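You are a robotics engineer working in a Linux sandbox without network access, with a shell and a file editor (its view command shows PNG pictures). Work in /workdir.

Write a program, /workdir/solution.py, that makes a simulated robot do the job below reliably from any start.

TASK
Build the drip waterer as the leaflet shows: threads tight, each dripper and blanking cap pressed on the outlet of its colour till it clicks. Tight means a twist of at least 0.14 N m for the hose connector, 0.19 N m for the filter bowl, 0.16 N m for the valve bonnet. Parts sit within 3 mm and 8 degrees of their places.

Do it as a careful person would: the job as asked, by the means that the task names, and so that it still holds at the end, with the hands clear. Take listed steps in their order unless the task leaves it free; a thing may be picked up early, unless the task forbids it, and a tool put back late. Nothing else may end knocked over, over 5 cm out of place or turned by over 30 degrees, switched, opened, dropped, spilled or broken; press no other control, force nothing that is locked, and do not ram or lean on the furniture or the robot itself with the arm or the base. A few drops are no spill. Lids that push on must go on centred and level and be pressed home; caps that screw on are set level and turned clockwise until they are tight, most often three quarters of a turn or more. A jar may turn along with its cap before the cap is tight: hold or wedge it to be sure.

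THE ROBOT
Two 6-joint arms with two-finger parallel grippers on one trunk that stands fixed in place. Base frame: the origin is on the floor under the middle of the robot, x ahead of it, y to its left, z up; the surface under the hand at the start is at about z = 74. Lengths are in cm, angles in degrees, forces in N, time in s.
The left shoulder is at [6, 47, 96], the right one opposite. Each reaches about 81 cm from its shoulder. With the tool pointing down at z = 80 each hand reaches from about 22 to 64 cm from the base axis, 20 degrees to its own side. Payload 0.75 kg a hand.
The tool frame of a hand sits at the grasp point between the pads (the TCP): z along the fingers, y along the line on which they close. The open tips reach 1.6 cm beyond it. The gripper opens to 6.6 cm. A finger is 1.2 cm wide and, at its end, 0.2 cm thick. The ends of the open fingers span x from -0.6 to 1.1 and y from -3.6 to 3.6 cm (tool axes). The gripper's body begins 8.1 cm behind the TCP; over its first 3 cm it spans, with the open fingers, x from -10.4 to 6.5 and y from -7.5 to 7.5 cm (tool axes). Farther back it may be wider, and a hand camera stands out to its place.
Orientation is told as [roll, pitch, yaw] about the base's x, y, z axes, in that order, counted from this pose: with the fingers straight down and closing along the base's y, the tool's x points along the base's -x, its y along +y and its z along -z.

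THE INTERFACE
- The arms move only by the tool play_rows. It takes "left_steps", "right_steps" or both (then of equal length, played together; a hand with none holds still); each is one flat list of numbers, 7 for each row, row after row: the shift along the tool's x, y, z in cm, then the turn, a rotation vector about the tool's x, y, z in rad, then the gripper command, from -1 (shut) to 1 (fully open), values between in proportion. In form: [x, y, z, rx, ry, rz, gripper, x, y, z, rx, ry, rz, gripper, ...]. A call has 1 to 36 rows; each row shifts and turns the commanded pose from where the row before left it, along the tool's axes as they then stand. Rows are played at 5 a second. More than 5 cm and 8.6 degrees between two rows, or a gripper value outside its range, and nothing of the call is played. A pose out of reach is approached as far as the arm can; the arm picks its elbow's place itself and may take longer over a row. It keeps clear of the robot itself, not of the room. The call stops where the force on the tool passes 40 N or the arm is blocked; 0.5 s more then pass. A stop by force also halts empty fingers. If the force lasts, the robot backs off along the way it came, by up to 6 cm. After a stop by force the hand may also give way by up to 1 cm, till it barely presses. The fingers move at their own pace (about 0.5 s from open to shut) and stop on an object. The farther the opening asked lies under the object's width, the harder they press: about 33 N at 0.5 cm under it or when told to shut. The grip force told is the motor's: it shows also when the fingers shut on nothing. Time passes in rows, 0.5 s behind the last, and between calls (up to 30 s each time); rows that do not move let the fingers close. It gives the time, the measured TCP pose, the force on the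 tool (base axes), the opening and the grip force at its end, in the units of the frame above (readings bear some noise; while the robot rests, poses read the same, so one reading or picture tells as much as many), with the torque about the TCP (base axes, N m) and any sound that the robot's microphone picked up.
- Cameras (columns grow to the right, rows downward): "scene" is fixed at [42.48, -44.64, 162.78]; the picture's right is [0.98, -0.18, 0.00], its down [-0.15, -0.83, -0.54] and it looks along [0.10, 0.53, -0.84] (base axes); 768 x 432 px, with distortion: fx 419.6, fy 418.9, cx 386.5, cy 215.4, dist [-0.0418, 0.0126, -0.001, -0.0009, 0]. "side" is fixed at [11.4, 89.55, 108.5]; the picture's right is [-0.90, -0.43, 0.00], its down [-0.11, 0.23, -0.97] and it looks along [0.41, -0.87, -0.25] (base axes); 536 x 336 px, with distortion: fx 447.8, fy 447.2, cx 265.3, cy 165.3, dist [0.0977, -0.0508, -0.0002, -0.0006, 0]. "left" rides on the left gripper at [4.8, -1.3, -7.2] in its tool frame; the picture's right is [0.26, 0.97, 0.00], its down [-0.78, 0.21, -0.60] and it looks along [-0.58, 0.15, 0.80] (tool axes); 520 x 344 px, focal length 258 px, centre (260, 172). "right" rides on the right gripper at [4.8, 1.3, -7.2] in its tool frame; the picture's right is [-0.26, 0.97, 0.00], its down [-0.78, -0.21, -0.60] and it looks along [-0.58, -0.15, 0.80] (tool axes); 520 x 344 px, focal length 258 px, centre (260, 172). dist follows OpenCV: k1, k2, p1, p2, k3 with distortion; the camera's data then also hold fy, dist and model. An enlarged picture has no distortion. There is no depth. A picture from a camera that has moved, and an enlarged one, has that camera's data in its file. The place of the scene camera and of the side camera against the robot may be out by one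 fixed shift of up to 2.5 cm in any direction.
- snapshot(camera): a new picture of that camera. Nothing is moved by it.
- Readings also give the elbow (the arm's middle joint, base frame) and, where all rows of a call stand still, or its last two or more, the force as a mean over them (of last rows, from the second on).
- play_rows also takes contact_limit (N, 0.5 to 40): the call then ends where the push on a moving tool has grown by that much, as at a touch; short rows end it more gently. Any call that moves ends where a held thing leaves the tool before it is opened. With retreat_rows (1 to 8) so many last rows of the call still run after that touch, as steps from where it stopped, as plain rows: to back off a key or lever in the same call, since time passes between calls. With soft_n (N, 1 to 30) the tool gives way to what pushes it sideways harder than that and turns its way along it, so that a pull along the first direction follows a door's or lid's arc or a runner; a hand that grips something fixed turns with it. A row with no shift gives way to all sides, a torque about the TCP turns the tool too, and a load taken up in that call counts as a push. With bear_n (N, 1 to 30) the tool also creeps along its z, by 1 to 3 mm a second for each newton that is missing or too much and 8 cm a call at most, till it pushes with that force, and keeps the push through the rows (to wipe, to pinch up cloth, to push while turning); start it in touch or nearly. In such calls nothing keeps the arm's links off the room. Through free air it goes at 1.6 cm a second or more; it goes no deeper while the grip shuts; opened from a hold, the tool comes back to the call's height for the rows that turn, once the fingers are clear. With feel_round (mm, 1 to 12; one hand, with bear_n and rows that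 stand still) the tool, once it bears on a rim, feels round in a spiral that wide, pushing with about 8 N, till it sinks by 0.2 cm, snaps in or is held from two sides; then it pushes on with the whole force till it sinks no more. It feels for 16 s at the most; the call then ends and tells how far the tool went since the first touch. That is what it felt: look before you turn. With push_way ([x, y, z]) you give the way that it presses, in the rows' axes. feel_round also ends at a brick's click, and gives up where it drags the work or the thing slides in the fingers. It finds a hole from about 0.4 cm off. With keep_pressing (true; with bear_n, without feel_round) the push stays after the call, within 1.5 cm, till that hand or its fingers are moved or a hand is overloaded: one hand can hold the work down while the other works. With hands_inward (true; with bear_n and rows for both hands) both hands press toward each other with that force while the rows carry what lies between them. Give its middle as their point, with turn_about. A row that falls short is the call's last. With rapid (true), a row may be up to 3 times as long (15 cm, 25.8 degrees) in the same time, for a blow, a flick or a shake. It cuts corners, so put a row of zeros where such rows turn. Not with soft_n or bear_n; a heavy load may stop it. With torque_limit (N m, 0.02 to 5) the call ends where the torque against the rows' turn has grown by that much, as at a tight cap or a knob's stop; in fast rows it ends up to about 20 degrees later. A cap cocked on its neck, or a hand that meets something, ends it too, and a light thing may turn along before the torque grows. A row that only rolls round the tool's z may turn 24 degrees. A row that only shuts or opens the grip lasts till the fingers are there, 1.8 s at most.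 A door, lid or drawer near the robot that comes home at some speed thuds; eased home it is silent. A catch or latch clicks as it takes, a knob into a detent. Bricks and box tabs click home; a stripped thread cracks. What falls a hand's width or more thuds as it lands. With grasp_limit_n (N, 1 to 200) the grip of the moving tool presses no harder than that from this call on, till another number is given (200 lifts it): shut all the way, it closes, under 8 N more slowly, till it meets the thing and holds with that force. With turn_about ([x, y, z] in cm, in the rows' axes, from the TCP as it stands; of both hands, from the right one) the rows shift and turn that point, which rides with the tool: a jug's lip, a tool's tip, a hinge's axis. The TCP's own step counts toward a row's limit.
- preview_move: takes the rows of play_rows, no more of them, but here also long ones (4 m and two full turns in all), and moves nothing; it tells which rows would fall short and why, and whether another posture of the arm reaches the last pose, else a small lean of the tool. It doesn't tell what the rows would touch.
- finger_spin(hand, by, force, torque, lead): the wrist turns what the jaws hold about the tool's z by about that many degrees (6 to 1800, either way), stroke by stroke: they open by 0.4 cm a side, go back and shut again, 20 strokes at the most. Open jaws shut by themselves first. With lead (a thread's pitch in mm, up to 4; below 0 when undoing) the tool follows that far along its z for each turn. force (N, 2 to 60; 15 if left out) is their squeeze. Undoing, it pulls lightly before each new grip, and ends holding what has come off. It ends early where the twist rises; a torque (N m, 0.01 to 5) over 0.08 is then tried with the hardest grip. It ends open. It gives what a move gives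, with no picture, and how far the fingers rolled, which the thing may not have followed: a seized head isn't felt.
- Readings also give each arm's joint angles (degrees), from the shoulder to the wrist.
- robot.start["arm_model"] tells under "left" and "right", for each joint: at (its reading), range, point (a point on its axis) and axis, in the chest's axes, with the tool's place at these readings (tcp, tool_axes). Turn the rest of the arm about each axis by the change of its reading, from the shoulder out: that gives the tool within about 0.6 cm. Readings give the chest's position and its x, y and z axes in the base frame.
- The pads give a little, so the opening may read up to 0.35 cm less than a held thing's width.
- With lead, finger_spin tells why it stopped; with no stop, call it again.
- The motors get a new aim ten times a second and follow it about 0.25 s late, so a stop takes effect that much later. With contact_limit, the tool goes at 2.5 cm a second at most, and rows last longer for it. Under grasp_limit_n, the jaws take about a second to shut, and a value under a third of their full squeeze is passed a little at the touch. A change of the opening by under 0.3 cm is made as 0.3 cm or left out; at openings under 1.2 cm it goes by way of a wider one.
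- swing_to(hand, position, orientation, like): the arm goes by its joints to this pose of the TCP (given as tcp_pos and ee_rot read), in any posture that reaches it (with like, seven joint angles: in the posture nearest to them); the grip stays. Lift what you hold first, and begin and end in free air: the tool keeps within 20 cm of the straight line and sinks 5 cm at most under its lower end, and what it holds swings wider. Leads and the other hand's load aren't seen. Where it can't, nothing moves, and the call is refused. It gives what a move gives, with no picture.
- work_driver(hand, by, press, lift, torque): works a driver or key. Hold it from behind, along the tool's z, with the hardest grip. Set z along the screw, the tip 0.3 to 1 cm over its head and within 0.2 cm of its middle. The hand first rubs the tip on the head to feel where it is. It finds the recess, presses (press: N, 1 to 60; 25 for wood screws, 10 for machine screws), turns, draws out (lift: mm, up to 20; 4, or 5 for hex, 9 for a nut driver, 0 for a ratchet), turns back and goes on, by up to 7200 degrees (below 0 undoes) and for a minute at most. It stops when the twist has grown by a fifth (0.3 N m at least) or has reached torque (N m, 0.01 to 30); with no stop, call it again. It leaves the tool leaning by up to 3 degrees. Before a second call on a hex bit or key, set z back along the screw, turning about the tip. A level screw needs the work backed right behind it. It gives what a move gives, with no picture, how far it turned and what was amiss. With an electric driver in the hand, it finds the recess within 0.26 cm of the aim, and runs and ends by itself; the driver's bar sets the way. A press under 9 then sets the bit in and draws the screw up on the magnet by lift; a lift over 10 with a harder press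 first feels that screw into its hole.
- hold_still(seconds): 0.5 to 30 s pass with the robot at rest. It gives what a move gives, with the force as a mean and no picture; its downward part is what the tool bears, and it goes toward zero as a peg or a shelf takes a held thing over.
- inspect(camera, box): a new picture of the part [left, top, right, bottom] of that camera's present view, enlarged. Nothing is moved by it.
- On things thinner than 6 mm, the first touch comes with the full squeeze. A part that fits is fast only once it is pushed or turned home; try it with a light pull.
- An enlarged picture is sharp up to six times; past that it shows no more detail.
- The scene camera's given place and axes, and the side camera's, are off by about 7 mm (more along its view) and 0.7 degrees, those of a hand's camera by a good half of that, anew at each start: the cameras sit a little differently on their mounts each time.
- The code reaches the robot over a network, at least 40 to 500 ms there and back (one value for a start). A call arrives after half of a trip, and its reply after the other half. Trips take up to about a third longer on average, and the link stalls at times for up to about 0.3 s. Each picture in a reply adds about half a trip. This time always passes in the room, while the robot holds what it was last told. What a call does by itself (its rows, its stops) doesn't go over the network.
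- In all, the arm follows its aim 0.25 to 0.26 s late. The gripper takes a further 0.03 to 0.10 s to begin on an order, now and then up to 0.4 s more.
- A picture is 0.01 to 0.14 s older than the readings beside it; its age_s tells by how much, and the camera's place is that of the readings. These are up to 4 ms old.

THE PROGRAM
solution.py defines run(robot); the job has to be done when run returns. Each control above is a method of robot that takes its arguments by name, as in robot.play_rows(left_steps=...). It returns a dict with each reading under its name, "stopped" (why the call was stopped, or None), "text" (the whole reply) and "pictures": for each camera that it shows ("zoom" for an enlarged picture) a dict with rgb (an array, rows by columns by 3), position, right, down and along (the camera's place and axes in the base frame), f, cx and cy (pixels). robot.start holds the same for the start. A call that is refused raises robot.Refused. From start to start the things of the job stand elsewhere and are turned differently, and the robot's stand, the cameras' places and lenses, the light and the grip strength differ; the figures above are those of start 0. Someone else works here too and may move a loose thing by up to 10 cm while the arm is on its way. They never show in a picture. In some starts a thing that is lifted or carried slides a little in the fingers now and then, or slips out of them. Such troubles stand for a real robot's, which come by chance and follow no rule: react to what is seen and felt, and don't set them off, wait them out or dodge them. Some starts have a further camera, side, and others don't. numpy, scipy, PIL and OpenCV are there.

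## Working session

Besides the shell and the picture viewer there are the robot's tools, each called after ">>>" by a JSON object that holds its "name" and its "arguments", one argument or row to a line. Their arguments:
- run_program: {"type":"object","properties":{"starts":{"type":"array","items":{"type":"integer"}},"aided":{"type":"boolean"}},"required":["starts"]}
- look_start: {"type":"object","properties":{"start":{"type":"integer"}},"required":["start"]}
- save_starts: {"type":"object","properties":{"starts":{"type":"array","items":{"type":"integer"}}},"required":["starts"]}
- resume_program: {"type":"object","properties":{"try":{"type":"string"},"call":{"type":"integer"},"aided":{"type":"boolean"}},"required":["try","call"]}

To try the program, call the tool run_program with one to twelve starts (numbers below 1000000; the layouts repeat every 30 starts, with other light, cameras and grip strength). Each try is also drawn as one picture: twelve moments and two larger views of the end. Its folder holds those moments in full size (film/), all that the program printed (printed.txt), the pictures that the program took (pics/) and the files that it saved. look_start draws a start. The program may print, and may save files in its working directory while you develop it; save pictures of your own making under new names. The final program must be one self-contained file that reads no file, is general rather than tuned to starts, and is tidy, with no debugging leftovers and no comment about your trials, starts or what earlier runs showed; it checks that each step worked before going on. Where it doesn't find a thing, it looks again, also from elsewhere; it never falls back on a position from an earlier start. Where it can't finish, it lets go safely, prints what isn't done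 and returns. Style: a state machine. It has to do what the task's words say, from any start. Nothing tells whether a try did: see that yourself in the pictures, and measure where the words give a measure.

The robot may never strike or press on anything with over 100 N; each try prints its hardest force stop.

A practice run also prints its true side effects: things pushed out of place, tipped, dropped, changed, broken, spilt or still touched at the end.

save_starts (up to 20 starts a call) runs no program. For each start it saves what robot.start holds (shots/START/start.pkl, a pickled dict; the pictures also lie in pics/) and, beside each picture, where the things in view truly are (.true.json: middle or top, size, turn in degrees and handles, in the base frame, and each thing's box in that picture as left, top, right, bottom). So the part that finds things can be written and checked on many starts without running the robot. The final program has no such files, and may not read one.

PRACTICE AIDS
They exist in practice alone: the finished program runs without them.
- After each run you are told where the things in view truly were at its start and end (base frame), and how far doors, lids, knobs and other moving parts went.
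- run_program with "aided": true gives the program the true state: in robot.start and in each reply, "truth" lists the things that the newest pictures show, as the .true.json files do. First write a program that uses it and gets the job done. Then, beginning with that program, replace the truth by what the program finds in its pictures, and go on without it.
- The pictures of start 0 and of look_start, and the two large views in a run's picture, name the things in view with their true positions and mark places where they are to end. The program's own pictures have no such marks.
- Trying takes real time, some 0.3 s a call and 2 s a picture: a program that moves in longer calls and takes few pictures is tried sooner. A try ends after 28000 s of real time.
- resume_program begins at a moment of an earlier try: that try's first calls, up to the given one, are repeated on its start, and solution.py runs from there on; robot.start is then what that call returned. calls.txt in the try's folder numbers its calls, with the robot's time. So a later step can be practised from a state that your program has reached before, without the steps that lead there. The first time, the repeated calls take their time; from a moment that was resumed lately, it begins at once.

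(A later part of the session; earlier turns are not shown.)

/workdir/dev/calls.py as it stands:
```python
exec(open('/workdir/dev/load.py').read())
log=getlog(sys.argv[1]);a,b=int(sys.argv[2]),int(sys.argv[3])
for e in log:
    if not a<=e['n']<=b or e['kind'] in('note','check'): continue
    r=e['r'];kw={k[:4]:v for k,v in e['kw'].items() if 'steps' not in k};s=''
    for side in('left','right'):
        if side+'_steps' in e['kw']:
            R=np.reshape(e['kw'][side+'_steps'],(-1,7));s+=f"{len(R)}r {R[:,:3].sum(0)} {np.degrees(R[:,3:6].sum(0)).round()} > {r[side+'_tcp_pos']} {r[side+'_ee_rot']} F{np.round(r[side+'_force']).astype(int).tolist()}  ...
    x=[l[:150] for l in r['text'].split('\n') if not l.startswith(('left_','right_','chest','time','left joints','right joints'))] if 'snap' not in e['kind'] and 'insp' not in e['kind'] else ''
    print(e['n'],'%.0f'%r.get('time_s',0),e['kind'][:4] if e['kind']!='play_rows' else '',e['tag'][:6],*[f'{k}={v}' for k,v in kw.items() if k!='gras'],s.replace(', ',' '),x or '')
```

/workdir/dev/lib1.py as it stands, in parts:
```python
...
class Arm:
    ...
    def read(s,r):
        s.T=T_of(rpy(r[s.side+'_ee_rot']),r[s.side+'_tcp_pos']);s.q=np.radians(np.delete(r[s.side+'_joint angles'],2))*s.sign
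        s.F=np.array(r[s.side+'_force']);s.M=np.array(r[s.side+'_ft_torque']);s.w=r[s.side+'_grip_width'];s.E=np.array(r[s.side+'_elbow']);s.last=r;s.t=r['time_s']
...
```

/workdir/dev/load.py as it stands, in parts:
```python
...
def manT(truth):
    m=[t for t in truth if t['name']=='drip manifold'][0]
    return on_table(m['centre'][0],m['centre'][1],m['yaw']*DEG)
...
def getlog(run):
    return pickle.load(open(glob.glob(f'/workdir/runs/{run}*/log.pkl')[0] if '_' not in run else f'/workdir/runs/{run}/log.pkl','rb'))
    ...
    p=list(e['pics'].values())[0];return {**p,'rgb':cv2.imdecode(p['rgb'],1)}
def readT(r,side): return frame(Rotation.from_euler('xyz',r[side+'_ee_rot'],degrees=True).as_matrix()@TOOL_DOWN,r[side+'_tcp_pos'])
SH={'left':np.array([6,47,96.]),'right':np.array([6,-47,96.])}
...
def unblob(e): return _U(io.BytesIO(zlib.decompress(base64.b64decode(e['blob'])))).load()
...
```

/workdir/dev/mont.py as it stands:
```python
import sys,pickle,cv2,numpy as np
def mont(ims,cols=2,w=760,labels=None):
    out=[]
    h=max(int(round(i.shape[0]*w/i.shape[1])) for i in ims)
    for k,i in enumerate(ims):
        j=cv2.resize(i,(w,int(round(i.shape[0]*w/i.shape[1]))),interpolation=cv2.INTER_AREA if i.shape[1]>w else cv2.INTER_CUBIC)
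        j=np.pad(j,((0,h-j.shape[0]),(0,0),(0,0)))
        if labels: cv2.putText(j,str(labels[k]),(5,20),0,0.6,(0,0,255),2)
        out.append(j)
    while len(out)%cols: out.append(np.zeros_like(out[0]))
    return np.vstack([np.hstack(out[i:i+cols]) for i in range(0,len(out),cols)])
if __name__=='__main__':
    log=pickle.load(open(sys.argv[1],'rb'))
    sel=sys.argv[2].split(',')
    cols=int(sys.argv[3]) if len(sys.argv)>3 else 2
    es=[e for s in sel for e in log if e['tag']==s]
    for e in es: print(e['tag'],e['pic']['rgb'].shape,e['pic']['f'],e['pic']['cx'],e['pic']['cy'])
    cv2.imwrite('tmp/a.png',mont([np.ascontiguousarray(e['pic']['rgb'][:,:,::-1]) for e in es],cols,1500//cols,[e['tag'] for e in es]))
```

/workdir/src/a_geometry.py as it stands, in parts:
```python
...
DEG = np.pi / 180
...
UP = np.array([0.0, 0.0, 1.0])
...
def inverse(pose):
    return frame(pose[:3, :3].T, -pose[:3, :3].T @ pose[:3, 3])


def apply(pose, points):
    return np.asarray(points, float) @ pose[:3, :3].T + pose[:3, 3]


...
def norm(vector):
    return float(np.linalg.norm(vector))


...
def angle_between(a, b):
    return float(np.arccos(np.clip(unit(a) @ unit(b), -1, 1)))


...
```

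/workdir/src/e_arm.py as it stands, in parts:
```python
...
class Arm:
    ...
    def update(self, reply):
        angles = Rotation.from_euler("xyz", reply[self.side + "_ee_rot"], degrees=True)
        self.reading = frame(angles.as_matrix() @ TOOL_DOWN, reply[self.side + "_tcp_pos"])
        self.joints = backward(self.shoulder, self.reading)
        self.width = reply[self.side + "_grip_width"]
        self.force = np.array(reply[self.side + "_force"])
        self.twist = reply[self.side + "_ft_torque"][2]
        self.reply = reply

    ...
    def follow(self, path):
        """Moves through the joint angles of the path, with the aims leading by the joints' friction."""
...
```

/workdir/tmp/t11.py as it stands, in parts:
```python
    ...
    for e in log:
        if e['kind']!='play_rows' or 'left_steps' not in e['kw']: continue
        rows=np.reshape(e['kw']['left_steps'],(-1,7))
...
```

```bash
cd /workdir && python3 dev/calls.py 024_start6 640 690 | cut -c1-190; python3 - <<'E'
exec(open('/workdir/dev/load.py').read())
log=getlog('024_start6')
for e in log:
    if e['kind'] not in('note','check') and 640<=e['n']<=709 and e['r'].get('truth'):
        print(e['n'],[t for t in e['r']['truth'] if 'green' in t['name']])
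E
```

```text
640 1006  insert 1r [ 0.04 -0.01  0.25] [ 0. -0.  0.] > [44.6 -2.72 82.43] [2.1 -8.7 45.8] F[3 3 3] M0.01 w2.27 g33 
641 1007  insert 1r [ 0.02 -0.01  0.11] [ 0. -0.  0.] > [44.62 -2.75 82.36] [2.1 -8.7 45.8] F[2 1 4] M0.04 w2.27 g33 
642 1008  insert 1r [0. 0. 0.] [0. 0. 0.] > [44.62 -2.75 82.35] [2.1 -8.7 45.8] F[1 1 6] M0.02 w2.27 g33 
643 0 snap insert came=right  
644 1010  insert 5r [-0.67  0.23 -1.62] [-0. -2. -0.] > [44.62 -2.75 82.37] [2.1 -8.7 45.8] F[7 7 0] M0.0 w2.27 g33 
645 1011  insert 2r [0. 0. 0.] [0. 0. 0.] > [44.61 -2.75 82.36] [2.1 -8.7 45.8] F[7 7 0] M0.02 w3.18 g0 
646 1012  insert 3r [-1.1   0.22 -4.73] [-0. -1. -0.] > [44.5 -2.84 85.55] [2.2 -8.2 45.9] F[2 1 -4] M0.03 w3.18 g0 
647 1015  press  2r [0. 0. 0.] [0. 0. 0.] > [44.61 -2.68 85.95] [2.2 -8.7 45.9] F[11 13 -2] M0.02 w1.09 g0 
648 1017  press  9r [ 0.87 -0.36  2.84] [0. 4. 0.] > [44.6 -2.71 85.65] [2.3 -7.6 45.8] F[-4 -6 2] M-0.04 w1.09 g0 
649 1019  press  4r [ 0.23 -0.08  1.7 ] [ 0. -0.  0.] > [44.62 -2.72 84.09] [2.3 -7.6 45.8] F[1 2 4] M-0.02 w1.09 g0 
650 1020  press  1r [ 0.03 -0.01  0.25] [ 0. -0.  0.] > [44.65 -2.72 83.82] [2.3 -7.7 45.8] F[2 3 3] M0.0 w1.09 g0 
651 1021  press  5r [0.35 0.04 0.67] [ 0.  1. -0.] > [44.59 -2.78 83.72] [2.3 -7.5 45.9] F[-8 -9 7] M-0.04 w1.09 g0 
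652 1023  press  5r [ 0.78 -0.06  0.95] [0. 2. 0.] > [44.55 -2.84 83.65] [2.3 -7.3 45.9] F[-2 -2 11] M-0.01 w1.09 g0 
653 1024  press  5r [ 0.5  -0.05  0.78] [0. 1. 0.] > [44.55 -2.85 83.65] [2.2 -7.3 45.9] F[9 9 19] M0.0 w1.09 g0 
654 1026  press  5r [ 0.08 -0.1   0.49] [0. 0. 0.] > [44.56 -2.84 83.64] [2.2 -7.3 45.9] F[8 9 24] M0.01 w1.09 g0 
655 1027  press  5r [0.09 0.02 0.5 ] [-0.  0. -0.] > [44.56 -2.85 83.64] [2.2 -7.5 45.9] F[-2 -1 24] M0.0 w1.09 g0 
656 1029  press  5r [0.49 0.01 0.76] [ 0.  1. -0.] > [44.57 -2.84 83.63] [2.1 -7.7 45.9] F[11 12 33] M0.04 w1.09 g0 
657 1031  press  5r [ 0.03 -0.1   0.45] [0. 0. 0.] > [44.58 -2.82 83.63] [2.1 -8.0 45.9] F[10 12 36] M0.02 w1.09 g0 
658 1032  press  5r [ 1.18 -0.13  1.93] [0. 3. 0.] > [44.58 -2.79 83.76] [2.2 -7.9 45.9] F[-5 -6 1] M-0.05 w1.09 g0 ['stops so far: 1, the hardest at 44 N', 'stopped in row 4 (right hand): t
659 1034  press  5r [-0.49  0.06 -1.35] [-0. -1. -0.] > [44.6 -2.78 83.81] [2.2 -8.0 45.9] F[6 8 -2] M0.02 w1.09 g0 ['stops so far: 1, the hardest at 44 N']
660 1034  press  2r [-0.9   0.18 -3.97] [-0. -1. -0.] > [44.68 -2.78 86.99] [2.1 -8.7 46.0] F[0 0 -5] M0.01 w1.09 g0 ['stops so far: 1, the hardest at 44 N']
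661 1036  press  2r [0. 0. 0.] [0. 0. 0.] > [44.64 -2.76 87.08] [2.1 -8.7 46.0] F[1 0 -5] M0.02 w1.09 g0 ['stops so far: 1, the hardest at 44 N']
662 1038  press  9r [ 0.93 -0.35  3.46] [0. 3. 0.] > [44.68 -2.6 86.53] [2.3 -8.6 45.9] F[-3 -2 2] M0.01 w1.09 g0 ['stops so far: 1, the hardest at 44 N']
663 1040  press  9r [ 0.11 -0.05  0.47] [-0.  1.  0.] > [44.8 -2.65 86.14] [2.3 -7.9 45.8] F[1 2 3] M0.01 w1.09 g0 ['stops so far: 1, the hardest at 44 N']
664 1043  press  9r [0.18 0.04 0.32] [-0.  0.  0.] > [44.69 -2.61 85.8] [2.4 -7.6 45.5] F[1 2 3] M0.01 w1.09 g0 ['stops so far: 1, the hardest at 44 N']
665 1044  press  5r [ 0.24 -0.09  1.85] [ 0. -0.  0.] > [44.73 -2.71 84.0] [2.3 -7.5 45.5] F[2 2 5] M-0.03 w1.09 g0 ['stops so far: 1, the hardest at 44 N']
666 1045  press  1r [ 0.02 -0.01  0.17] [ 0. -0.  0.] > [44.75 -2.7 83.82] [2.3 -7.6 45.5] F[1 2 4] M0.01 w1.09 g0 ['stops so far: 1, the hardest at 44 N']
667 1047  press  5r [ 0.38 -0.05  0.7 ] [0. 1. 0.] > [44.72 -2.74 83.72] [2.3 -7.5 45.5] F[-6 -8 7] M0.01 w1.09 g0 ['stops so far: 1, the hardest at 44 N']
668 1048  press  5r [ 0.72 -0.1   0.92] [0. 2. 0.] > [44.66 -2.81 83.65] [2.3 -7.2 45.5] F[0 0 13] M-0.01 w1.09 g0 ['stops so far: 1, the hardest at 44 N']
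669 1050  press  5r [ 0.41 -0.06  0.72] [0. 1. 0.] > [44.65 -2.83 83.66] [2.3 -7.3 45.5] F[-2 0 15] M-0.01 w1.09 g1 ['stops so far: 1, the hardest at 44 N']
670 1051  press  5r [0.48 0.06 0.77] [ 0.  1. -0.] > [44.65 -2.83 83.65] [2.2 -7.3 45.5] F[5 7 22] M0.02 w1.09 g1 ['stops so far: 1, the hardest at 44 N']
671 1053  press  5r [ 0.18 -0.01  0.57] [0. 0. 0.] > [44.65 -2.83 83.65] [2.2 -7.4 45.5] F[6 6 26] M0.03 w1.09 g0 ['stops so far: 1, the hardest at 44 N']
672 1055  press  5r [ 0.19 -0.03  0.57] [0. 0. 0.] > [44.67 -2.83 83.65] [2.3 -7.5 45.4] F[8 8 32] M0.03 w1.09 g0 ['stops so far: 1, the hardest at 44 N']
673 1056  press  5r [ 0.12 -0.1   0.52] [0. 0. 0.] > [44.69 -2.76 83.73] [2.3 -7.6 45.4] F[-4 -5 2] M0.02 w1.09 g0 ['stops so far: 2, the hardest at 44 N', 'stopped in row 4 (right hand): th
674 1058  press  5r [-0.49  0.07 -1.36] [-0. -1. -0.] > [44.73 -2.72 83.77] [2.3 -7.8 45.4] F[9 11 -2] M0.07 w1.09 g0 ['stops so far: 2, the hardest at 44 N']
675 1058  press  2r [-0.92  0.2  -4.01] [-0. -1. -0.] > [44.82 -2.6 87.06] [2.4 -8.4 45.5] F[0 0 -6] M0.02 w1.09 g0 ['stops so far: 2, the hardest at 44 N']
676 1060  press  2r [0. 0. 0.] [0. 0. 0.] > [44.85 -2.59 87.2] [2.4 -8.4 45.5] F[0 0 -4] M0.01 w1.09 g0 ['stops so far: 2, the hardest at 44 N']
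677 1062  press  9r [ 1.07 -0.29  3.46] [ 0.  3. -0.] > [44.9 -2.66 86.69] [2.3 -8.7 45.7] F[2 2 4] M-0.01 w1.09 g0 ['stops so far: 2, the hardest at 44 N']
678 1064  press  9r [0.24 0.14 0.7 ] [-0.  1.  0.] > [44.63 -2.66 85.84] [2.4 -7.7 45.7] F[-4 -4 2] M0.0 w1.09 g0 ['stops so far: 2, the hardest at 44 N']
679 1066  press  5r [ 0.25 -0.09  1.89] [ 0. -0.  0.] > [44.73 -2.59 84.13] [2.4 -7.8 45.7] F[2 2 3] M-0.01 w1.09 g0 ['stops so far: 2, the hardest at 44 N']
680 1067  press  1r [ 0.03 -0.01  0.25] [ 0. -0.  0.] > [44.7 -2.63 83.82] [2.4 -7.8 45.7] F[1 0 3] M0.04 w1.09 g0 ['stops so far: 2, the hardest at 44 N']
681 1068  press  5r [ 0.43 -0.1   0.72] [0. 1. 0.] > [44.7 -2.64 83.74] [2.4 -7.8 45.7] F[1 1 11] M-0.01 w1.09 g0 ['stops so far: 2, the hardest at 44 N']
682 1070  press  5r [ 0.4  -0.03  0.7 ] [0. 1. 0.] > [44.59 -2.75 83.63] [2.4 -7.5 45.7] F[3 4 18] M0.0 w1.09 g0 ['stops so far: 2, the hardest at 44 N']
683 1072  press  5r [ 0.29 -0.01  0.63] [ 0.  1. -0.] > [44.57 -2.77 83.64] [2.4 -7.5 45.7] F[-6 -7 15] M-0.02 w1.09 g0 ['stops so far: 2, the hardest at 44 N']
684 1073  press  5r [ 0.7  -0.11  0.91] [0. 2. 0.] > [44.56 -2.79 83.63] [2.3 -7.5 45.8] F[1 2 23] M0.01 w1.09 g0 ['stops so far: 2, the hardest at 44 N']
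685 1075  press  5r [0.38 0.01 0.69] [ 0.  1. -0.] > [44.55 -2.79 83.64] [2.2 -7.5 45.8] F[-2 -2 25] M-0.06 w1.09 g0 ['stops so far: 2, the hardest at 44 N']
686 1076  press  5r [ 0.51 -0.05  0.78] [0. 1. 0.] > [44.55 -2.8 83.63] [2.1 -7.6 45.9] F[8 11 31] M0.01 w1.09 g0 ['stops so far: 2, the hardest at 44 N']
687 1077  press  5r [0.06 0.02 0.48] [ 0.  0. -0.] > [44.58 -2.74 83.76] [2.1 -7.7 45.9] F[-7 -6 1] M-0.04 w1.09 g0 ['stops so far: 3, the hardest at 44 N', 'stopped in row 3 (right hand): t
688 1079  press  5r [-0.49  0.06 -1.35] [-0. -1. -0.] > [44.61 -2.7 83.79] [2.1 -7.9 45.9] F[11 12 -2] M0.04 w1.09 g0 ['stops so far: 3, the hardest at 44 N']
689 1080  press  2r [-0.91  0.18 -3.97] [-0. -1. -0.] > [44.64 -2.67 87.02] [2.2 -8.5 46.0] F[0 0 -6] M0.06 w1.09 g0 ['stops so far: 3, the hardest at 44 N']
690 1081  press  2r [0. 0. 0.] [0. 0. 0.] > [44.65 -2.65 87.09] [2.2 -8.5 46.0] F[0 1 -4] M0.03 w1.09 g0 ['stops so far: 3, the hardest at 44 N']
640 [{'name': 'green dripper', 'centre': [44.6, -2.3, 81.6], 'size': [2.4, 2.4, 3.1], 'yaw': -33.0, 'tilt': 2, 'foot_top_z': [80.0, 83.2]}]
641 [{'name': 'green dripper', 'centre': [44.6, -2.3, 81.5], 'size': [2.4, 2.4, 3.1], 'yaw': -33.0, 'tilt': 2, 'foot_top_z': [79.9, 83.1]}]
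642 [{'name': 'green dripper', 'centre': [44.6, -2.3, 81.5], 'size': [2.4, 2.4, 3.1], 'yaw': -33.0, 'tilt': 2, 'foot_top_z': [79.9, 83.1]}]
643 [{'name': 'green dripper', 'centre': [44.6, -2.3, 81.5], 'size': [2.4, 2.4, 3.1], 'yaw': -33.0, 'tilt': 2, 'foot_top_z': [79.9, 83.1]}]
644 [{'name': 'green dripper', 'centre': [44.6, -2.3, 81.5], 'size': [2.4, 2.4, 3.1], 'yaw': -33.0, 'tilt': 2, 'foot_top_z': [79.9, 83.1]}]
645 [{'name': 'green dripper', 'centre': [44.7, -2.2, 81.5], 'size': [2.4, 2.4, 3.1], 'yaw': -33.0, 'tilt': 0, 'foot_top_z': [79.9, 83.0]}]
646 [{'name': 'green dripper', 'centre': [44.7, -2.2, 81.5], 'size': [2.4, 2.4, 3.1], 'yaw': -33.0, 'tilt': 0, 'foot_top_z': [79.9, 83.0]}]
647 [{'name': 'green dripper', 'centre': [44.7, -2.2, 81.5], 'size': [2.4, 2.4, 3.1], 'yaw': -33.0, 'tilt': 0, 'foot_top_z': [79.9, 83.0]}]
648 [{'name': 'green dripper', 'centre': [44.7, -2.2, 81.5], 'size': [2.4, 2.4, 3.1], 'yaw': -33.0, 'tilt': 0, 'foot_top_z': [79.9, 83.0]}]
649 [{'name': 'green dripper', 'centre': [44.7, -2.2, 81.5], 'size': [2.4, 2.4, 3.1], 'yaw': -33.0, 'tilt': 0, 'foot_top_z': [79.9, 83.0]}]
650 [{'name': 'green dripper', 'centre': [44.7, -2.2, 81.5], 'size': [2.4, 2.4, 3.1], 'yaw': -33.0, 'tilt': 0, 'foot_top_z': [79.9, 83.0]}]
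651 [{'name': 'green dripper', 'centre': [44.6, -2.3, 81.5], 'size': [2.4, 2.4, 3.1], 'yaw': -33.0, 'tilt': 3, 'foot_top_z': [79.9, 83.1]}]
652 [{'name': 'green dripper', 'centre': [44.6, -2.3, 81.5], 'size': [2.4, 2.4, 3.1], 'yaw': -33.0, 'tilt': 6, 'foot_top_z': [79.8, 83.2]}]
653 [{'name': 'green dripper', 'centre': [44.6, -2.3, 81.5], 'size': [2.4, 2.4, 3.1], 'yaw': -33.0, 'tilt': 7, 'foot_top_z': [79.8, 83.2]}]
654 [{'name': 'green dripper', 'centre': [44.6, -2.3, 81.5], 'size': [2.4, 2.4, 3.1], 'yaw': -33.0, 'tilt': 7, 'foot_top_z': [79.8, 83.2]}]
655 [{'name': 'green dripper', 'centre': [44.6, -2.3, 81.5], 'size': [2.4, 2.4, 3.1], 'yaw': -33.0, 'tilt': 7, 'foot_top_z': [79.8, 83.2]}]
656 [{'name': 'green dripper', 'centre': [44.6, -2.3, 81.5], 'size': [2.4, 2.4, 3.1], 'yaw': -33.0, 'tilt': 6, 'foot_top_z': [79.8, 83.2]}]
657 [{'name': 'green dripper', 'centre': [44.6, -2.3, 81.5], 'size': [2.4, 2.4, 3.1], 'yaw': -33.0, 'tilt': 5, 'foot_top_z': [79.8, 83.1]}]
658 [{'name': 'green dripper', 'centre': [44.6, -2.3, 81.5], 'size': [2.4, 2.4, 3.1], 'yaw': -33.0, 'tilt': 4, 'foot_top_z': [79.9, 83.2]}]
659 [{'name': 'green dripper', 'centre': [44.7, -2.2, 81.5], 'size': [2.4, 2.4, 3.1], 'yaw': -34.0, 'tilt': 0, 'foot_top_z': [79.9, 83.0]}]
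660 [{'name': 'green dripper', 'centre': [44.7, -2.2, 81.5], 'size': [2.4, 2.4, 3.1], 'yaw': -34.0, 'tilt': 0, 'foot_top_z': [79.9, 83.0]}]
661 [{'name': 'green dripper', 'centre': [44.7, -2.2, 81.5], 'size': [2.4, 2.4, 3.1], 'yaw': -34.0, 'tilt': 0, 'foot_top_z': [79.9, 83.0]}]
662 [{'name': 'green dripper', 'centre': [44.7, -2.2, 81.5], 'size': [2.4, 2.4, 3.1], 'yaw': -34.0, 'tilt': 0, 'foot_top_z': [79.9, 83.0]}]
663 [{'name': 'green dripper', 'centre': [44.7, -2.2, 81.5], 'size': [2.4, 2.4, 3.1], 'yaw': -34.0, 'tilt': 0, 'foot_top_z': [79.9, 83.0]}]
664 [{'name': 'green dripper', 'centre': [44.7, -2.2, 81.5], 'size': [2.4, 2.4, 3.1], 'yaw': -34.0, 'tilt': 0, 'foot_top_z': [79.9, 83.0]}]
665 [{'name': 'green dripper', 'centre': [44.7, -2.2, 81.5], 'size': [2.4, 2.4, 3.1], 'yaw': -34.0, 'tilt': 0, 'foot_top_z': [79.9, 83.0]}]
666 [{'name': 'green dripper', 'centre': [44.7, -2.2, 81.5], 'size': [2.4, 2.4, 3.1], 'yaw': -34.0, 'tilt': 0, 'foot_top_z': [79.9, 83.0]}]
667 [{'name': 'green dripper', 'centre': [44.6, -2.2, 81.5], 'size': [2.4, 2.4, 3.1], 'yaw': -34.0, 'tilt': 2, 'foot_top_z': [79.9, 83.1]}]
668 [{'name': 'green dripper', 'centre': [44.6, -2.3, 81.5], 'size': [2.4, 2.4, 3.1], 'yaw': -34.0, 'tilt': 6, 'foot_top_z': [79.8, 83.1]}]
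669 [{'name': 'green dripper', 'centre': [44.6, -2.3, 81.5], 'size': [2.4, 2.4, 3.1], 'yaw': -34.0, 'tilt': 6, 'foot_top_z': [79.8, 83.2]}]
670 [{'name': 'green dripper', 'centre': [44.6, -2.3, 81.5], 'size': [2.4, 2.4, 3.1], 'yaw': -34.0, 'tilt': 6, 'foot_top_z': [79.8, 83.2]}]
671 [{'name': 'green dripper', 'centre': [44.6, -2.3, 81.5], 'size': [2.4, 2.4, 3.1], 'yaw': -34.0, 'tilt': 6, 'foot_top_z': [79.8, 83.2]}]
672 [{'name': 'green dripper', 'centre': [44.6, -2.3, 81.5], 'size': [2.4, 2.4, 3.1], 'yaw': -34.0, 'tilt': 6, 'foot_top_z': [79.8, 83.2]}]
673 [{'name': 'green dripper', 'centre': [44.6, -2.3, 81.5], 'size': [2.4, 2.4, 3.1], 'yaw': -34.0, 'tilt': 3, 'foot_top_z': [79.9, 83.2]}]
674 [{'name': 'green dripper', 'centre': [44.7, -2.2, 81.5], 'size': [2.4, 2.4, 3.1], 'yaw': -34.0, 'tilt': 0, 'foot_top_z': [79.9, 83.0]}]
675 [{'name': 'green dripper', 'centre': [44.7, -2.2, 81.5], 'size': [2.4, 2.4, 3.1], 'yaw': -34.0, 'tilt': 0, 'foot_top_z': [79.9, 83.0]}]
676 [{'name': 'green dripper', 'centre': [44.7, -2.2, 81.5], 'size': [2.4, 2.4, 3.1], 'yaw': -34.0, 'tilt': 0, 'foot_top_z': [79.9, 83.0]}]
677 [{'name': 'green dripper', 'centre': [44.7, -2.2, 81.5], 'size': [2.4, 2.4, 3.1], 'yaw': -34.0, 'tilt': 0, 'foot_top_z': [79.9, 83.0]}]
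678 [{'name': 'green dripper', 'centre': [44.7, -2.2, 81.5], 'size': [2.4, 2.4, 3.1], 'yaw': -34.0, 'tilt': 0, 'foot_top_z': [79.9, 83.0]}]
679 [{'name': 'green dripper', 'centre': [44.7, -2.2, 81.5], 'size': [2.4, 2.4, 3.1], 'yaw': -34.0, 'tilt': 0, 'foot_top_z': [79.9, 83.0]}]
680 [{'name': 'green dripper', 'centre': [44.7, -2.2, 81.5], 'size': [2.4, 2.4, 3.1], 'yaw': -34.0, 'tilt': 0, 'foot_top_z': [79.9, 83.0]}]
681 [{'name': 'green dripper', 'centre': [44.7, -2.2, 81.5], 'size': [2.4, 2.4, 3.1], 'yaw': -34.0, 'tilt': 1, 'foot_top_z': [79.9, 83.1]}]
682 [{'name': 'green dripper', 'centre': [44.6, -2.3, 81.5], 'size': [2.4, 2.4, 3.1], 'yaw': -34.0, 'tilt': 6, 'foot_top_z': [79.8, 83.1]}]
683 [{'name': 'green dripper', 'centre': [44.6, -2.3, 81.5], 'size': [2.4, 2.4, 3.1], 'yaw': -34.0, 'tilt': 6, 'foot_top_z': [79.8, 83.2]}]
684 [{'name': 'green dripper', 'centre': [44.6, -2.3, 81.5], 'size': [2.4, 2.4, 3.1], 'yaw': -34.0, 'tilt': 7, 'foot_top_z': [79.8, 83.2]}]
685 [{'name': 'green dripper', 'centre': [44.6, -2.3, 81.5], 'size': [2.4, 2.4, 3.1], 'yaw': -34.0, 'tilt': 7, 'foot_top_z': [79.8, 83.2]}]
686 [{'name': 'green dripper', 'centre': [44.6, -2.3, 81.5], 'size': [2.4, 2.4, 3.1], 'yaw': -33.0, 'tilt': 7, 'foot_top_z': [79.8, 83.2]}]
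687 [{'name': 'green dripper', 'centre': [44.6, -2.3, 81.6], 'size': [2.4, 2.4, 3.1], 'yaw': -33.0, 'tilt': 5, 'foot_top_z': [79.9, 83.2]}]
688 [{'name': 'green dripper', 'centre': [44.7, -2.2, 81.5], 'size': [2.4, 2.4, 3.1], 'yaw': -35.0, 'tilt': 0, 'foot_top_z': [79.9, 83.0]}]
689 [{'name': 'green dripper', 'centre': [44.7, -2.2, 81.5], 'size': [2.4, 2.4, 3.1], 'yaw': -35.0, 'tilt': 0, 'foot_top_z': [79.9, 83.0]}]
690 [{'name': 'green dripper', 'centre': [44.7, -2.2, 81.5], 'size': [2.4, 2.4, 3.1], 'yaw': -35.0, 'tilt': 0, 'foot_top_z': [79.9, 83.0]}]
691 [{'name': 'green dripper', 'centre': [44.7, -2.2, 81.5], 'size': [2.4, 2.4, 3.1], 'yaw': -35.0, 'tilt': 0, 'foot_top_z': [79.9, 83.0]}]
692 [{'name': 'green dripper', 'centre': [44.7, -2.2, 81.5], 'size': [2.4, 2.4, 3.1], 'yaw': -35.0, 'tilt': 0, 'foot_top_z': [79.9, 83.0]}]
693 [{'name': 'green dripper', 'centre': [44.7, -2.2, 81.5], 'size': [2.4, 2.4, 3.1], 'yaw': -35.0, 'tilt': 0, 'foot_top_z': [79.9, 83.0]}]
694 [{'name': 'green dripper', 'centre': [44.7, -2.2, 81.5], 'size': [2.4, 2.4, 3.1], 'yaw': -35.0, 'tilt': 0, 'foot_top_z': [79.9, 83.0]}]
695 [{'name': 'green dripper', 'centre': [44.7, -2.2, 81.5], 'size': [2.4, 2.4, 3.1], 'yaw': -35.0, 'tilt': 0, 'foot_top_z': [79.9, 83.0]}]
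696 [{'name': 'green dripper', 'centre': [44.7, -2.3, 81.5], 'size': [2.4, 2.4, 3.1], 'yaw': -35.0, 'tilt': 2, 'foot_top_z': [79.9, 83.1]}]
697 [{'name': 'green dripper', 'centre': [44.6, -2.3, 81.5], 'size': [2.4, 2.4, 3.1], 'yaw': -35.0, 'tilt': 6, 'foot_top_z': [79.8, 83.1]}]
698 [{'name': 'green dripper', 'centre': [44.6, -2.3, 81.5], 'size': [2.4, 2.4, 3.1], 'yaw': -35.0, 'tilt': 6, 'foot_top_z': [79.8, 83.1]}]
699 [{'name': 'green dripper', 'centre': [44.6, -2.3, 81.5], 'size': [2.4, 2.4, 3.1], 'yaw': -35.0, 'tilt': 6, 'foot_top_z': [79.8, 83.2]}]
700 [{'name': 'green dripper', 'centre': [44.6, -2.3, 81.5], 'size': [2.4, 2.4, 3.1], 'yaw': -35.0, 'tilt': 6, 'foot_top_z': [79.8, 83.1]}]
701 [{'name': 'green dripper', 'centre': [44.6, -2.3, 81.5], 'size': [2.4, 2.4, 3.1], 'yaw': -35.0, 'tilt': 6, 'foot_top_z': [79.8, 83.2]}]
702 [{'name': 'green dripper', 'centre': [44.6, -2.3, 81.5], 'size': [2.4, 2.4, 3.1], 'yaw': -35.0, 'tilt': 6, 'foot_top_z': [79.8, 83.2]}]
703 [{'name': 'green dripper', 'centre': [44.6, -2.3, 81.5], 'size': [2.4, 2.4, 3.1], 'yaw': -35.0, 'tilt': 4, 'foot_top_z': [79.9, 83.2]}]
704 [{'name': 'green dripper', 'centre': [44.7, -2.3, 81.5], 'size': [2.4, 2.4, 3.1], 'yaw': -35.0, 'tilt': 0, 'foot_top_z': [79.9, 83.0]}]
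705 [{'name': 'green dripper', 'centre': [44.7, -2.3, 81.5], 'size': [2.4, 2.4, 3.1], 'yaw': -35.0, 'tilt': 0, 'foot_top_z': [79.9, 83.0]}]
706 [{'name': 'green dripper', 'centre': [44.7, -2.3, 81.5], 'size': [2.4, 2.4, 3.1], 'yaw': -35.0, 'tilt': 0, 'foot_top_z': [79.9, 83.0]}]
707 [{'name': 'green dripper', 'centre': [44.7, -2.3, 81.5], 'size': [2.4, 2.4, 3.1], 'yaw': -35.0, 'tilt': 0, 'foot_top_z': [79.9, 83.0]}]
708 [{'name': 'green dripper', 'centre': [44.7, -2.3, 81.5], 'size': [2.4, 2.4, 3.1], 'yaw': -35.0, 'tilt': 0, 'foot_top_z': [79.9, 83.0]}]
709 [{'name': 'green dripper', 'centre': [44.7, -2.3, 81.5], 'size': [2.4, 2.4, 3.1], 'yaw': -35.0, 'tilt': 0, 'foot_top_z': [79.9, 83.0]}]
```

```bash
cd /workdir && cat > tmp/pr.py <<'E'
exec(open('/workdir/dev/load.py').read())
import os
for run in sorted(os.path.basename(p) for a in sys.argv[1:] for p in glob.glob(f'/workdir/runs/{a}*')):
    log=getlog(run);cur=None;rows=[]
    for e in log:
        if e['kind']=='check':
            if cur: print(run[9:],cur,' '.join(rows))
            cur=None;rows=[]
            if e['tag'].startswith('press'):
                job,_=unblob(e);cur='%s t%d'%(e['tag'][6:9],round(angle_between(job.grip[:3,2],-UP)/DEG));seat=apply(manT(e['truth']),job.step.seat);name=job.step.kind.name
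        elif cur and e['kind']=='play_rows':
            r=e['r'];t=min([t for t in r['truth'] if t['name']==name],key=lambda t:norm(t['centre']-seat))
            if r['right_force'][2]>8 or 'snap' in r['text'] or r['stopped']: rows.append('%d:%d%s'%(r['right_force'][2],t['tilt'],'*' if 'snap' in r['text'] else '!' if r['stopped'] else ''))
E
python3 tmp/pr.py 024
```

```text
0 blu t26 12:2 12:6 20:7 19:7 26:7 31:7 31:7 4:5!
0 blu t26 13:6 17:6 24:6 29:6 33:5 4:5!
0 blu t26 10:1 16:4 20:6 15:1*
0 gre t8 12:1 13:0*
0 red t0 14:2 18:1*
0 yel t8 12:2 15:1*
0 bla t14 9:7 15:8 20:8 23:8 28:8 30:8 30:8 5:8!
0 bla t14 8:1 13:2*
0 bla t20 11:0 12:1*
1 blu t32 9:1 15:0 19:0 17:0*
1 gre t20 9:0 10:1 15:2 22:0*
1 red t0 11:0 10:0 15:0 19:0 21:0 19:0 27:0*
1 yel t14 8:0 12:0 17:0 15:0*
1 bla t20 9:0 9:0 8:0 18:1 19:2*
1 bla t14 8:0 13:0 17:1 20:3 18:1*
10 blu t26 8:0 10:0 16:0 15:1 17:1*
10 gre t8 9:3 13:6 20:6 22:6 24:1*
10 red t0 14:0 14:0 18:0 20:1*
10 yel t8 10:2 15:5 20:6 20:1*
10 bla t14 17:9 21:9 20:10 19:13 0:9!
10 bla t14 14:0 14:4 20:7 25:7 22:7 31:8 -1:7!
10 bla t14 14:1 12:2 13:1*
10 bla t14 13:9 15:13 24:14 25:14 32:13 4:11!
10 bla t14 12:1 16:6 18:7 19:8 22:8 23:9 3:8!
10 bla t14 14:1 17:1 20:0 18:5 28:6 23:8 0:6!
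10 bla t14 8:0 9:0 17:2 15:8 21:8 27:8 33:8 3:7!
3 blu t20 13:1*
3 gre t8 13:4 14:0*
3 red t0 15:1 19:1 21:1 22:1 29:1*
3 yel t8 9:1 16:6 14:6 23:7 20:7 23:7 1:5!
3 yel t8 12:1 11:6 18:7 23:6 25:6 30:6 28:7 2:4!
3 yel t8 11:1 11:3 18:7 22:6 22:7 30:7 32:6 37:6 4:4!
3 yel t8 13:1 15:1 16:6 23:6 27:6 29:6 30:6 4:4!
6 blu t26 11:0 14:0 14:1 21:4 20:1*
6 gre t8 11:6 19:7 24:7 24:7 32:6 35:5 1:4!
6 gre t8 13:6 14:6 22:6 25:6 31:6 2:3!
6 gre t8 11:1 17:6 15:6 22:7 24:7 31:7 1:5!
6 gre t8 15:6 20:6 20:6 26:6 28:6 30:6 1:4!
7 gre t20 11:5 17:6 20:7 25:6 29:6 31:5 37:5 4:4!
7 gre t20 13:0 15:2 20:4 19:1*
7 yel t8 14:1*
7 red t20 10:0 14:1 16:0*
9 gre t8 10:1 10:0 11:0*
9 blu t26 14:0 17:1 21:0*
9 red t0 9:1 11:1 15:0 16:0 17:0 23:0*
9 yel t0 8:0 8:0 10:0 15:0 19:0*
9 bla t20 11:0 14:1 16:0 18:0 19:0*
9 bla t14 8:0 10:0 13:0 18:0*
```

```bash
cd /workdir && sed -E 's/ +/ /g' runs/024_start4/trace.txt | sed -n '2,200p' | grep -v "^ *[0-9]* [0-9]* approach > take\|carry > align" | cut -c1-175 | tail -32
```

```text
 267 159 lost_manifold > relocate 
 283 170 relocate > choose M [44.85 6. ] -60.0 lack 0.3 m161/225 m155/187 m174/214
 283 170 choose > approach filter screen -> seat tilt 8 az 0 at [59.19 45.62]
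 314 186 take > carry w 2.70 held-plan [-0.04 -0. 0.22] set5:0.08
 353 208 align > insert foot [-0.01 -0.05 1.71] inhand [-0.1 0.13 0.28] [-0.3 -0.7] F [ 2. -1. 4.] s0.74 m50/62 set1:0.05 s0.74 m48/57 set1:0.07 s0.74 m45/55 set4:0.03 s0.75 m
 365 218 insert > check s0.61 m43/50
 366 220 check > choose seen [-0.03 -0.1 -0.07] m70/84 s0.63
 366 220 choose > approach filter bowl -> seat tilt 0 az 0 at [41.8 47.97]
 393 235 take > carry w 4.71 held-plan [ 0.14 -0. 0.2 ] set3:0.04
 411 245 align > insert foot [ 0.01 -0.02 4.47] inhand [0.1 0.03 0.21] [-0.7 0.1] F [-3. 3. 2.] s0.78 m76/91 set3:0.07 s0.77 m78/94
 427 257 insert > screw s0.76 m93/118
 529 296 screw > check set4:0.01 |0.03 |0.13 |0.08 |-0.25! 0.23 0.23 0.32 0.33 0.32 0.41 0.36 0.45 0.54
 530 298 check > choose seen [-0.01 -0.09 0.08] m49/61 s0.77
 530 298 choose > pull 
 559 313 pull > relocate set3:0.07 m30/38 F-12/10
 573 324 relocate > choose M [44.84 6.49] -60.8 lack 0.1 m154/228 m150/183 m167/212
 573 324 choose > approach valve piston -> seat tilt 0 az -49 at [56.14 38.34]
 600 338 take > carry w 1.71 held-plan [-0.08 -0. -0.01] set4:0.03
 630 354 align > insert foot [ 0.07 -0.02 1.47] inhand [-0.11 0.09 -0.13] [ 1.8 -0.1] F [-2. 2. 0.] s0.81 m33/36 set4:0.01 s0.83 m32/35 set3:0.06 s0.82 m33/36
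 641 363 insert > check s0.70 m33/35
 642 365 check > choose seen [ 0.02 0.05 -0.03] m59/63 s0.63
 642 365 choose > approach valve spring -> seat tilt 0 az 0 at [46.04 38.69]
 669 380 take > carry w 1.40 held-plan [ 0.18 -0. 0.11] set3:0.04
 696 395 align > insert foot [-0.01 -0.06 1.28] inhand [0.26 0.07 0.03] [-0.1 -0.3] F [ 2. -2. 2.] s0.70 m30/34 set4:0.06 s0.74 m31/34 set2:0.07 s0.73 m30/34
 708 404 insert > check s0.92 m33/36
 709 406 check > choose seen [ 0.04 -0.06 -0.07] m56/60 s0.88
 709 406 choose > approach valve bonnet -> seat tilt 0 az 0 at [55.77 53.53]
 736 421 take > carry w 3.44 held-plan [-0.09 -0. 0.07] set3:0.07
 774 440 align > insert foot [0.07 0.04 4.19] inhand [-0.09 -0.02 -0. ] [-0.2 0.3] F [-1. 2. 2.] s0.86 m54/58 set5:0.13 s0.84 m48/53 set5:0.12 s0.86 m46/54
 790 452 insert > screw s0.57 m55/57
 811 460 !! screw valve bonnet GiveUp the valve bonnet doesn't get tight
 820 464 finish > None set3:0.07
```

```bash
cd /workdir && sed -E 's/ +/ /g' runs/024_start7/trace.txt | grep  "choose >\|set_down\|!!" | cut -c1-135 | tail -36
```

```text
 676 420 choose > approach valve bonnet -> seat tilt 0 az 0 at [46.13 54.31]
 851 511 choose > approach hose connector -> seat tilt 8 az 9 at [57.94 33.22]
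1052 646 choose > approach green dripper -> seat tilt 20 az -20 at [ 61.8 -26.91]
1162 714 choose > approach yellow dripper -> seat tilt 8 az 0 at [ 35.25 -12.18]
1229 758 choose > approach red dripper -> seat tilt 20 az -20 at [ 62.31 -20.01]
1309 808 choose > approach blanking cap -> [ 51. -24.] tilt 0 az 0 at [ 52.7 -23.41]
1329 821 take > set_down w 1.80 held-plan [ 0.08 -0. 0.09] set2:0.08
1349 835 set_down > choose s0.88 s0.83 set2:0.06
1349 835 choose > approach blanking cap -> [ 51. -24.] tilt 0 az 0 at [ 50.94 -24.08]
1371 850 take > set_down w 1.80 held-plan [-0.09 -0. 0.06] set3:0.06
1390 863 set_down > choose s0.86 s0.78 set2:0.08
1390 863 choose > approach blanking cap -> [ 51. -24.] tilt 0 az 0 at [ 50.87 -24.01]
1415 879 take > set_down w 1.80 held-plan [ 0.05 -0. 0.01] set4:0.07
1434 893 set_down > choose s0.83 s0.85 set2:0.05
1434 893 choose > approach blanking cap -> [ 51. -24.] tilt 0 az 0 at [ 50.98 -23.99]
1461 910 take > set_down w 1.80 held-plan [ 0.16 -0. 0.03] set5:0.11
1481 924 set_down > choose s0.84 s0.85 set2:0.12
1481 924 choose > approach blanking cap -> [ 51. -24.] tilt 0 az 0 at [ 50.78 -24.15]
1500 937 take > set_down w 1.80 held-plan [-0.03 -0. 0.07] set2:0.09
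1519 950 set_down > choose s0.86 s0.83 set2:0.12
1519 950 choose > approach blanking cap -> [ 51. -24.] tilt 0 az 0 at [ 50.97 -24.16]
1542 965 take > set_down w 1.80 held-plan [ 0.07 -0. 0.06] set3:0.06
1561 979 set_down > choose s0.85 s0.80 set2:0.10
1561 979 choose > approach blanking cap -> [ 51. -24.] tilt 0 az 0 at [ 50.99 -24.15]
1585 994 take > set_down w 1.80 held-plan [-0.01 -0. -0.03] set4:0.06
1603 1007 set_down > choose s0.83 s0.84 set2:0.26
1603 1007 choose > approach blanking cap -> [ 51. -24.] tilt 0 az 0 at [ 51.08 -24.29]
1623 1021 take > set_down w 1.80 held-plan [-0.05 -0. -0.01] set2:0.01
1642 1034 set_down > choose s0.84 s0.75 set2:0.20
1642 1034 choose > approach blanking cap -> [ 51. -24.] tilt 0 az 0 at [ 50.68 -24.08]
1676 1053 take > set_down w 1.79 held-plan [ 0.12 -0. 0.12] set8:0.11
1696 1067 set_down > choose s0.85 s0.85 set2:0.15
1696 1067 choose > approach blanking cap -> [ 51. -24.] tilt 0 az 0 at [ 50.84 -23.93]
1718 1081 take > set_down w 1.75 held-plan [ 0.3 -0. 0.4] set3:0.02
1719 1083 !! set_down blanking cap GiveUp there is no room to set down the blanking cap
1720 1085 !! set_down blanking cap GiveUp there is no room to set down the blanking cap
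```

```bash
cd /workdir && cat > dev/follow.py <<'E'
# follow.py RUN a b name...: tool readings and true part places in the manifold frame, only where they change
exec(open('/workdir/dev/load.py').read())
log=getlog(sys.argv[1]);a,b=int(sys.argv[2]),int(sys.argv[3]);names=sys.argv[4:];last=None
for e in log:
    if e['kind'] in('note','check') or not a<=e['n']<=b or not e['r'].get('truth'): continue
    r=e['r'];T=r['truth'];M=inverse(manT(T)) if any(t['name']=='drip manifold' for t in T) else None
    s=' '.join('%s %s t%d'%(n[:3],np.round(apply(M,t['centre']) if M is not None and '-w' not in names else t['centre'],1).tolist(),t['tilt']) for n in names for t in T if n in t['name']).replace(', ',' ')
    side='left' if 'left_steps' in e['kw'] else 'right' if 'right_steps' in e['kw'] else None
    x=[l[:70] for l in r['text'].split('\n') if l.startswith(('heard','stopped'))]
    if s!=last or x: print(e['n'],e['tag'][:6],('z%.2f F%s w%.2f'%(r[side+'_tcp_pos'][2],np.round(r[side+'_force']).astype(int).tolist(),r[side+'_grip_width'])).replace(', ',' ') if side else '',s,x or '')
    last=s
E
python3 dev/follow.py 024_start4 436 460 bonnet spring; sed -E 's/ +/ /g' runs/024_start4/trace.txt | sed -n '1,14p' | cut -c1-200;  rm -f tmp/a.png; python3 dev/fits.py 024_start4 100-150,440,448,456 w
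```

```text
436 align  z89.02 F[-3 4 1] w3.44 bon [-1.2 -0.0 12.8] t0 spr [-1.2 -0.1 9.2] t0 
437 align  z89.30 F[3 -4 3] w3.44 bon [-1.2 -0.3 13.0] t0 spr [-1.2 -0.1 9.2] t0 
438 align  z89.32 F[-2 2 3] w3.44 bon [-1.0 -0.0 13.1] t0 spr [-1.2 -0.1 9.2] t0 
439 align  z89.29 F[-1 2 2] w3.44 bon [-1.0 -0.0 13.0] t0 spr [-1.2 -0.1 9.2] t0 
441 insert z88.69 F[3 -2 4] w3.44 bon [-1.0 -0.0 12.4] t0 spr [-1.2 -0.1 9.2] t0 
442 insert z88.32 F[2 -3 3] w3.44 bon [-1.0 -0.0 12.1] t0 spr [-1.2 -0.1 9.2] t0 
443 insert z85.71 F[8 -8 11] w3.44 bon [-0.8 0.1 9.5] t3 spr [-1.2 -0.1 9.2] t0 
444 insert z85.66 F[10 -10 13] w3.44 bon [-0.8 0.1 9.4] t4 spr [-1.2 -0.1 9.2] t0 
445 insert z85.64 F[6 -6 12] w3.44 bon [-0.7 0.0 9.4] t5 spr [-1.2 -0.1 9.2] t0 
446 insert z85.56 F[9 -9 14] w3.44 bon [-0.6 0.1 9.4] t7 spr [-1.1 -0.2 9.2] t0 
447 insert z85.34 F[6 -5 12] w3.44 bon [-0.8 0.1 9.1] t9 spr [-1.1 -0.2 9.2] t0 
449 insert z85.33 F[11 -11 4] w3.44 bon [-0.8 0.1 9.1] t8 spr [-1.1 -0.2 9.2] t0 
450 insert z85.35 F[-4 3 0] w4.34 bon [-2.2 -0.6 9.0] t27 spr [-2.5 -0.9 8.8] t40 
457 screw  z85.83 F[2 -4 8] w4.37 bon [-2.1 -0.7 8.9] t25 spr [-2.6 -1.0 8.8] t37 
458 screw  z85.66 F[-1 -2 9] w4.37 bon [-2.0 -0.8 8.9] t26 spr [-2.5 -1.0 8.8] t38 
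459 screw  z84.79 F[3 -4 3] w4.34 bon [-2.2 -0.6 8.9] t25 spr [-2.6 -1.0 8.8] t38 
460 screw  z84.81 F[10 -12 9] w2.54 bon [-2.3 -0.1 8.8] t24 spr [-2.9 -0.3 8.8] t32 
 100 63 calibrate > choose M [60.23 9.25] -74.0 lack 11.6 m98/157 m179/276 m230/308 m194/246 m234/287 m245/329 m265/327 m214/260 m187/247 m230/294 m144/208 m56/124 m143/209 m101/179 m109/152 m90/124 m
 100 63 choose > survey 
 110 70 survey > choose 
 110 70 choose > approach red dripper -> [35. -8.] tilt 0 az 0 at [ 45.66 -11.67]
 121 77 approach > take s0.76
 132 82 take > set_down w 2.26 held-plan [0.14 0. 0.11] set2:0.05
 153 95 set_down > choose s0.86 s0.84 set2:0.07
 153 95 choose > pull 
 197 118 pull > relocate set1:0.11 m90/112 F-13/9
 212 129 relocate > choose M [44.84 6.01] -60.0 lack 0.3 m152/226 m147/184 m170/214
 212 129 choose > approach filter screen -> seat tilt 14 az 0 at [62.4 46.96]
 223 136 approach > take s0.74
 237 142 take > carry w 2.70 held-plan [ 0.24 -0. 0.23] set3:0.07
 245 145 carry > align 
```

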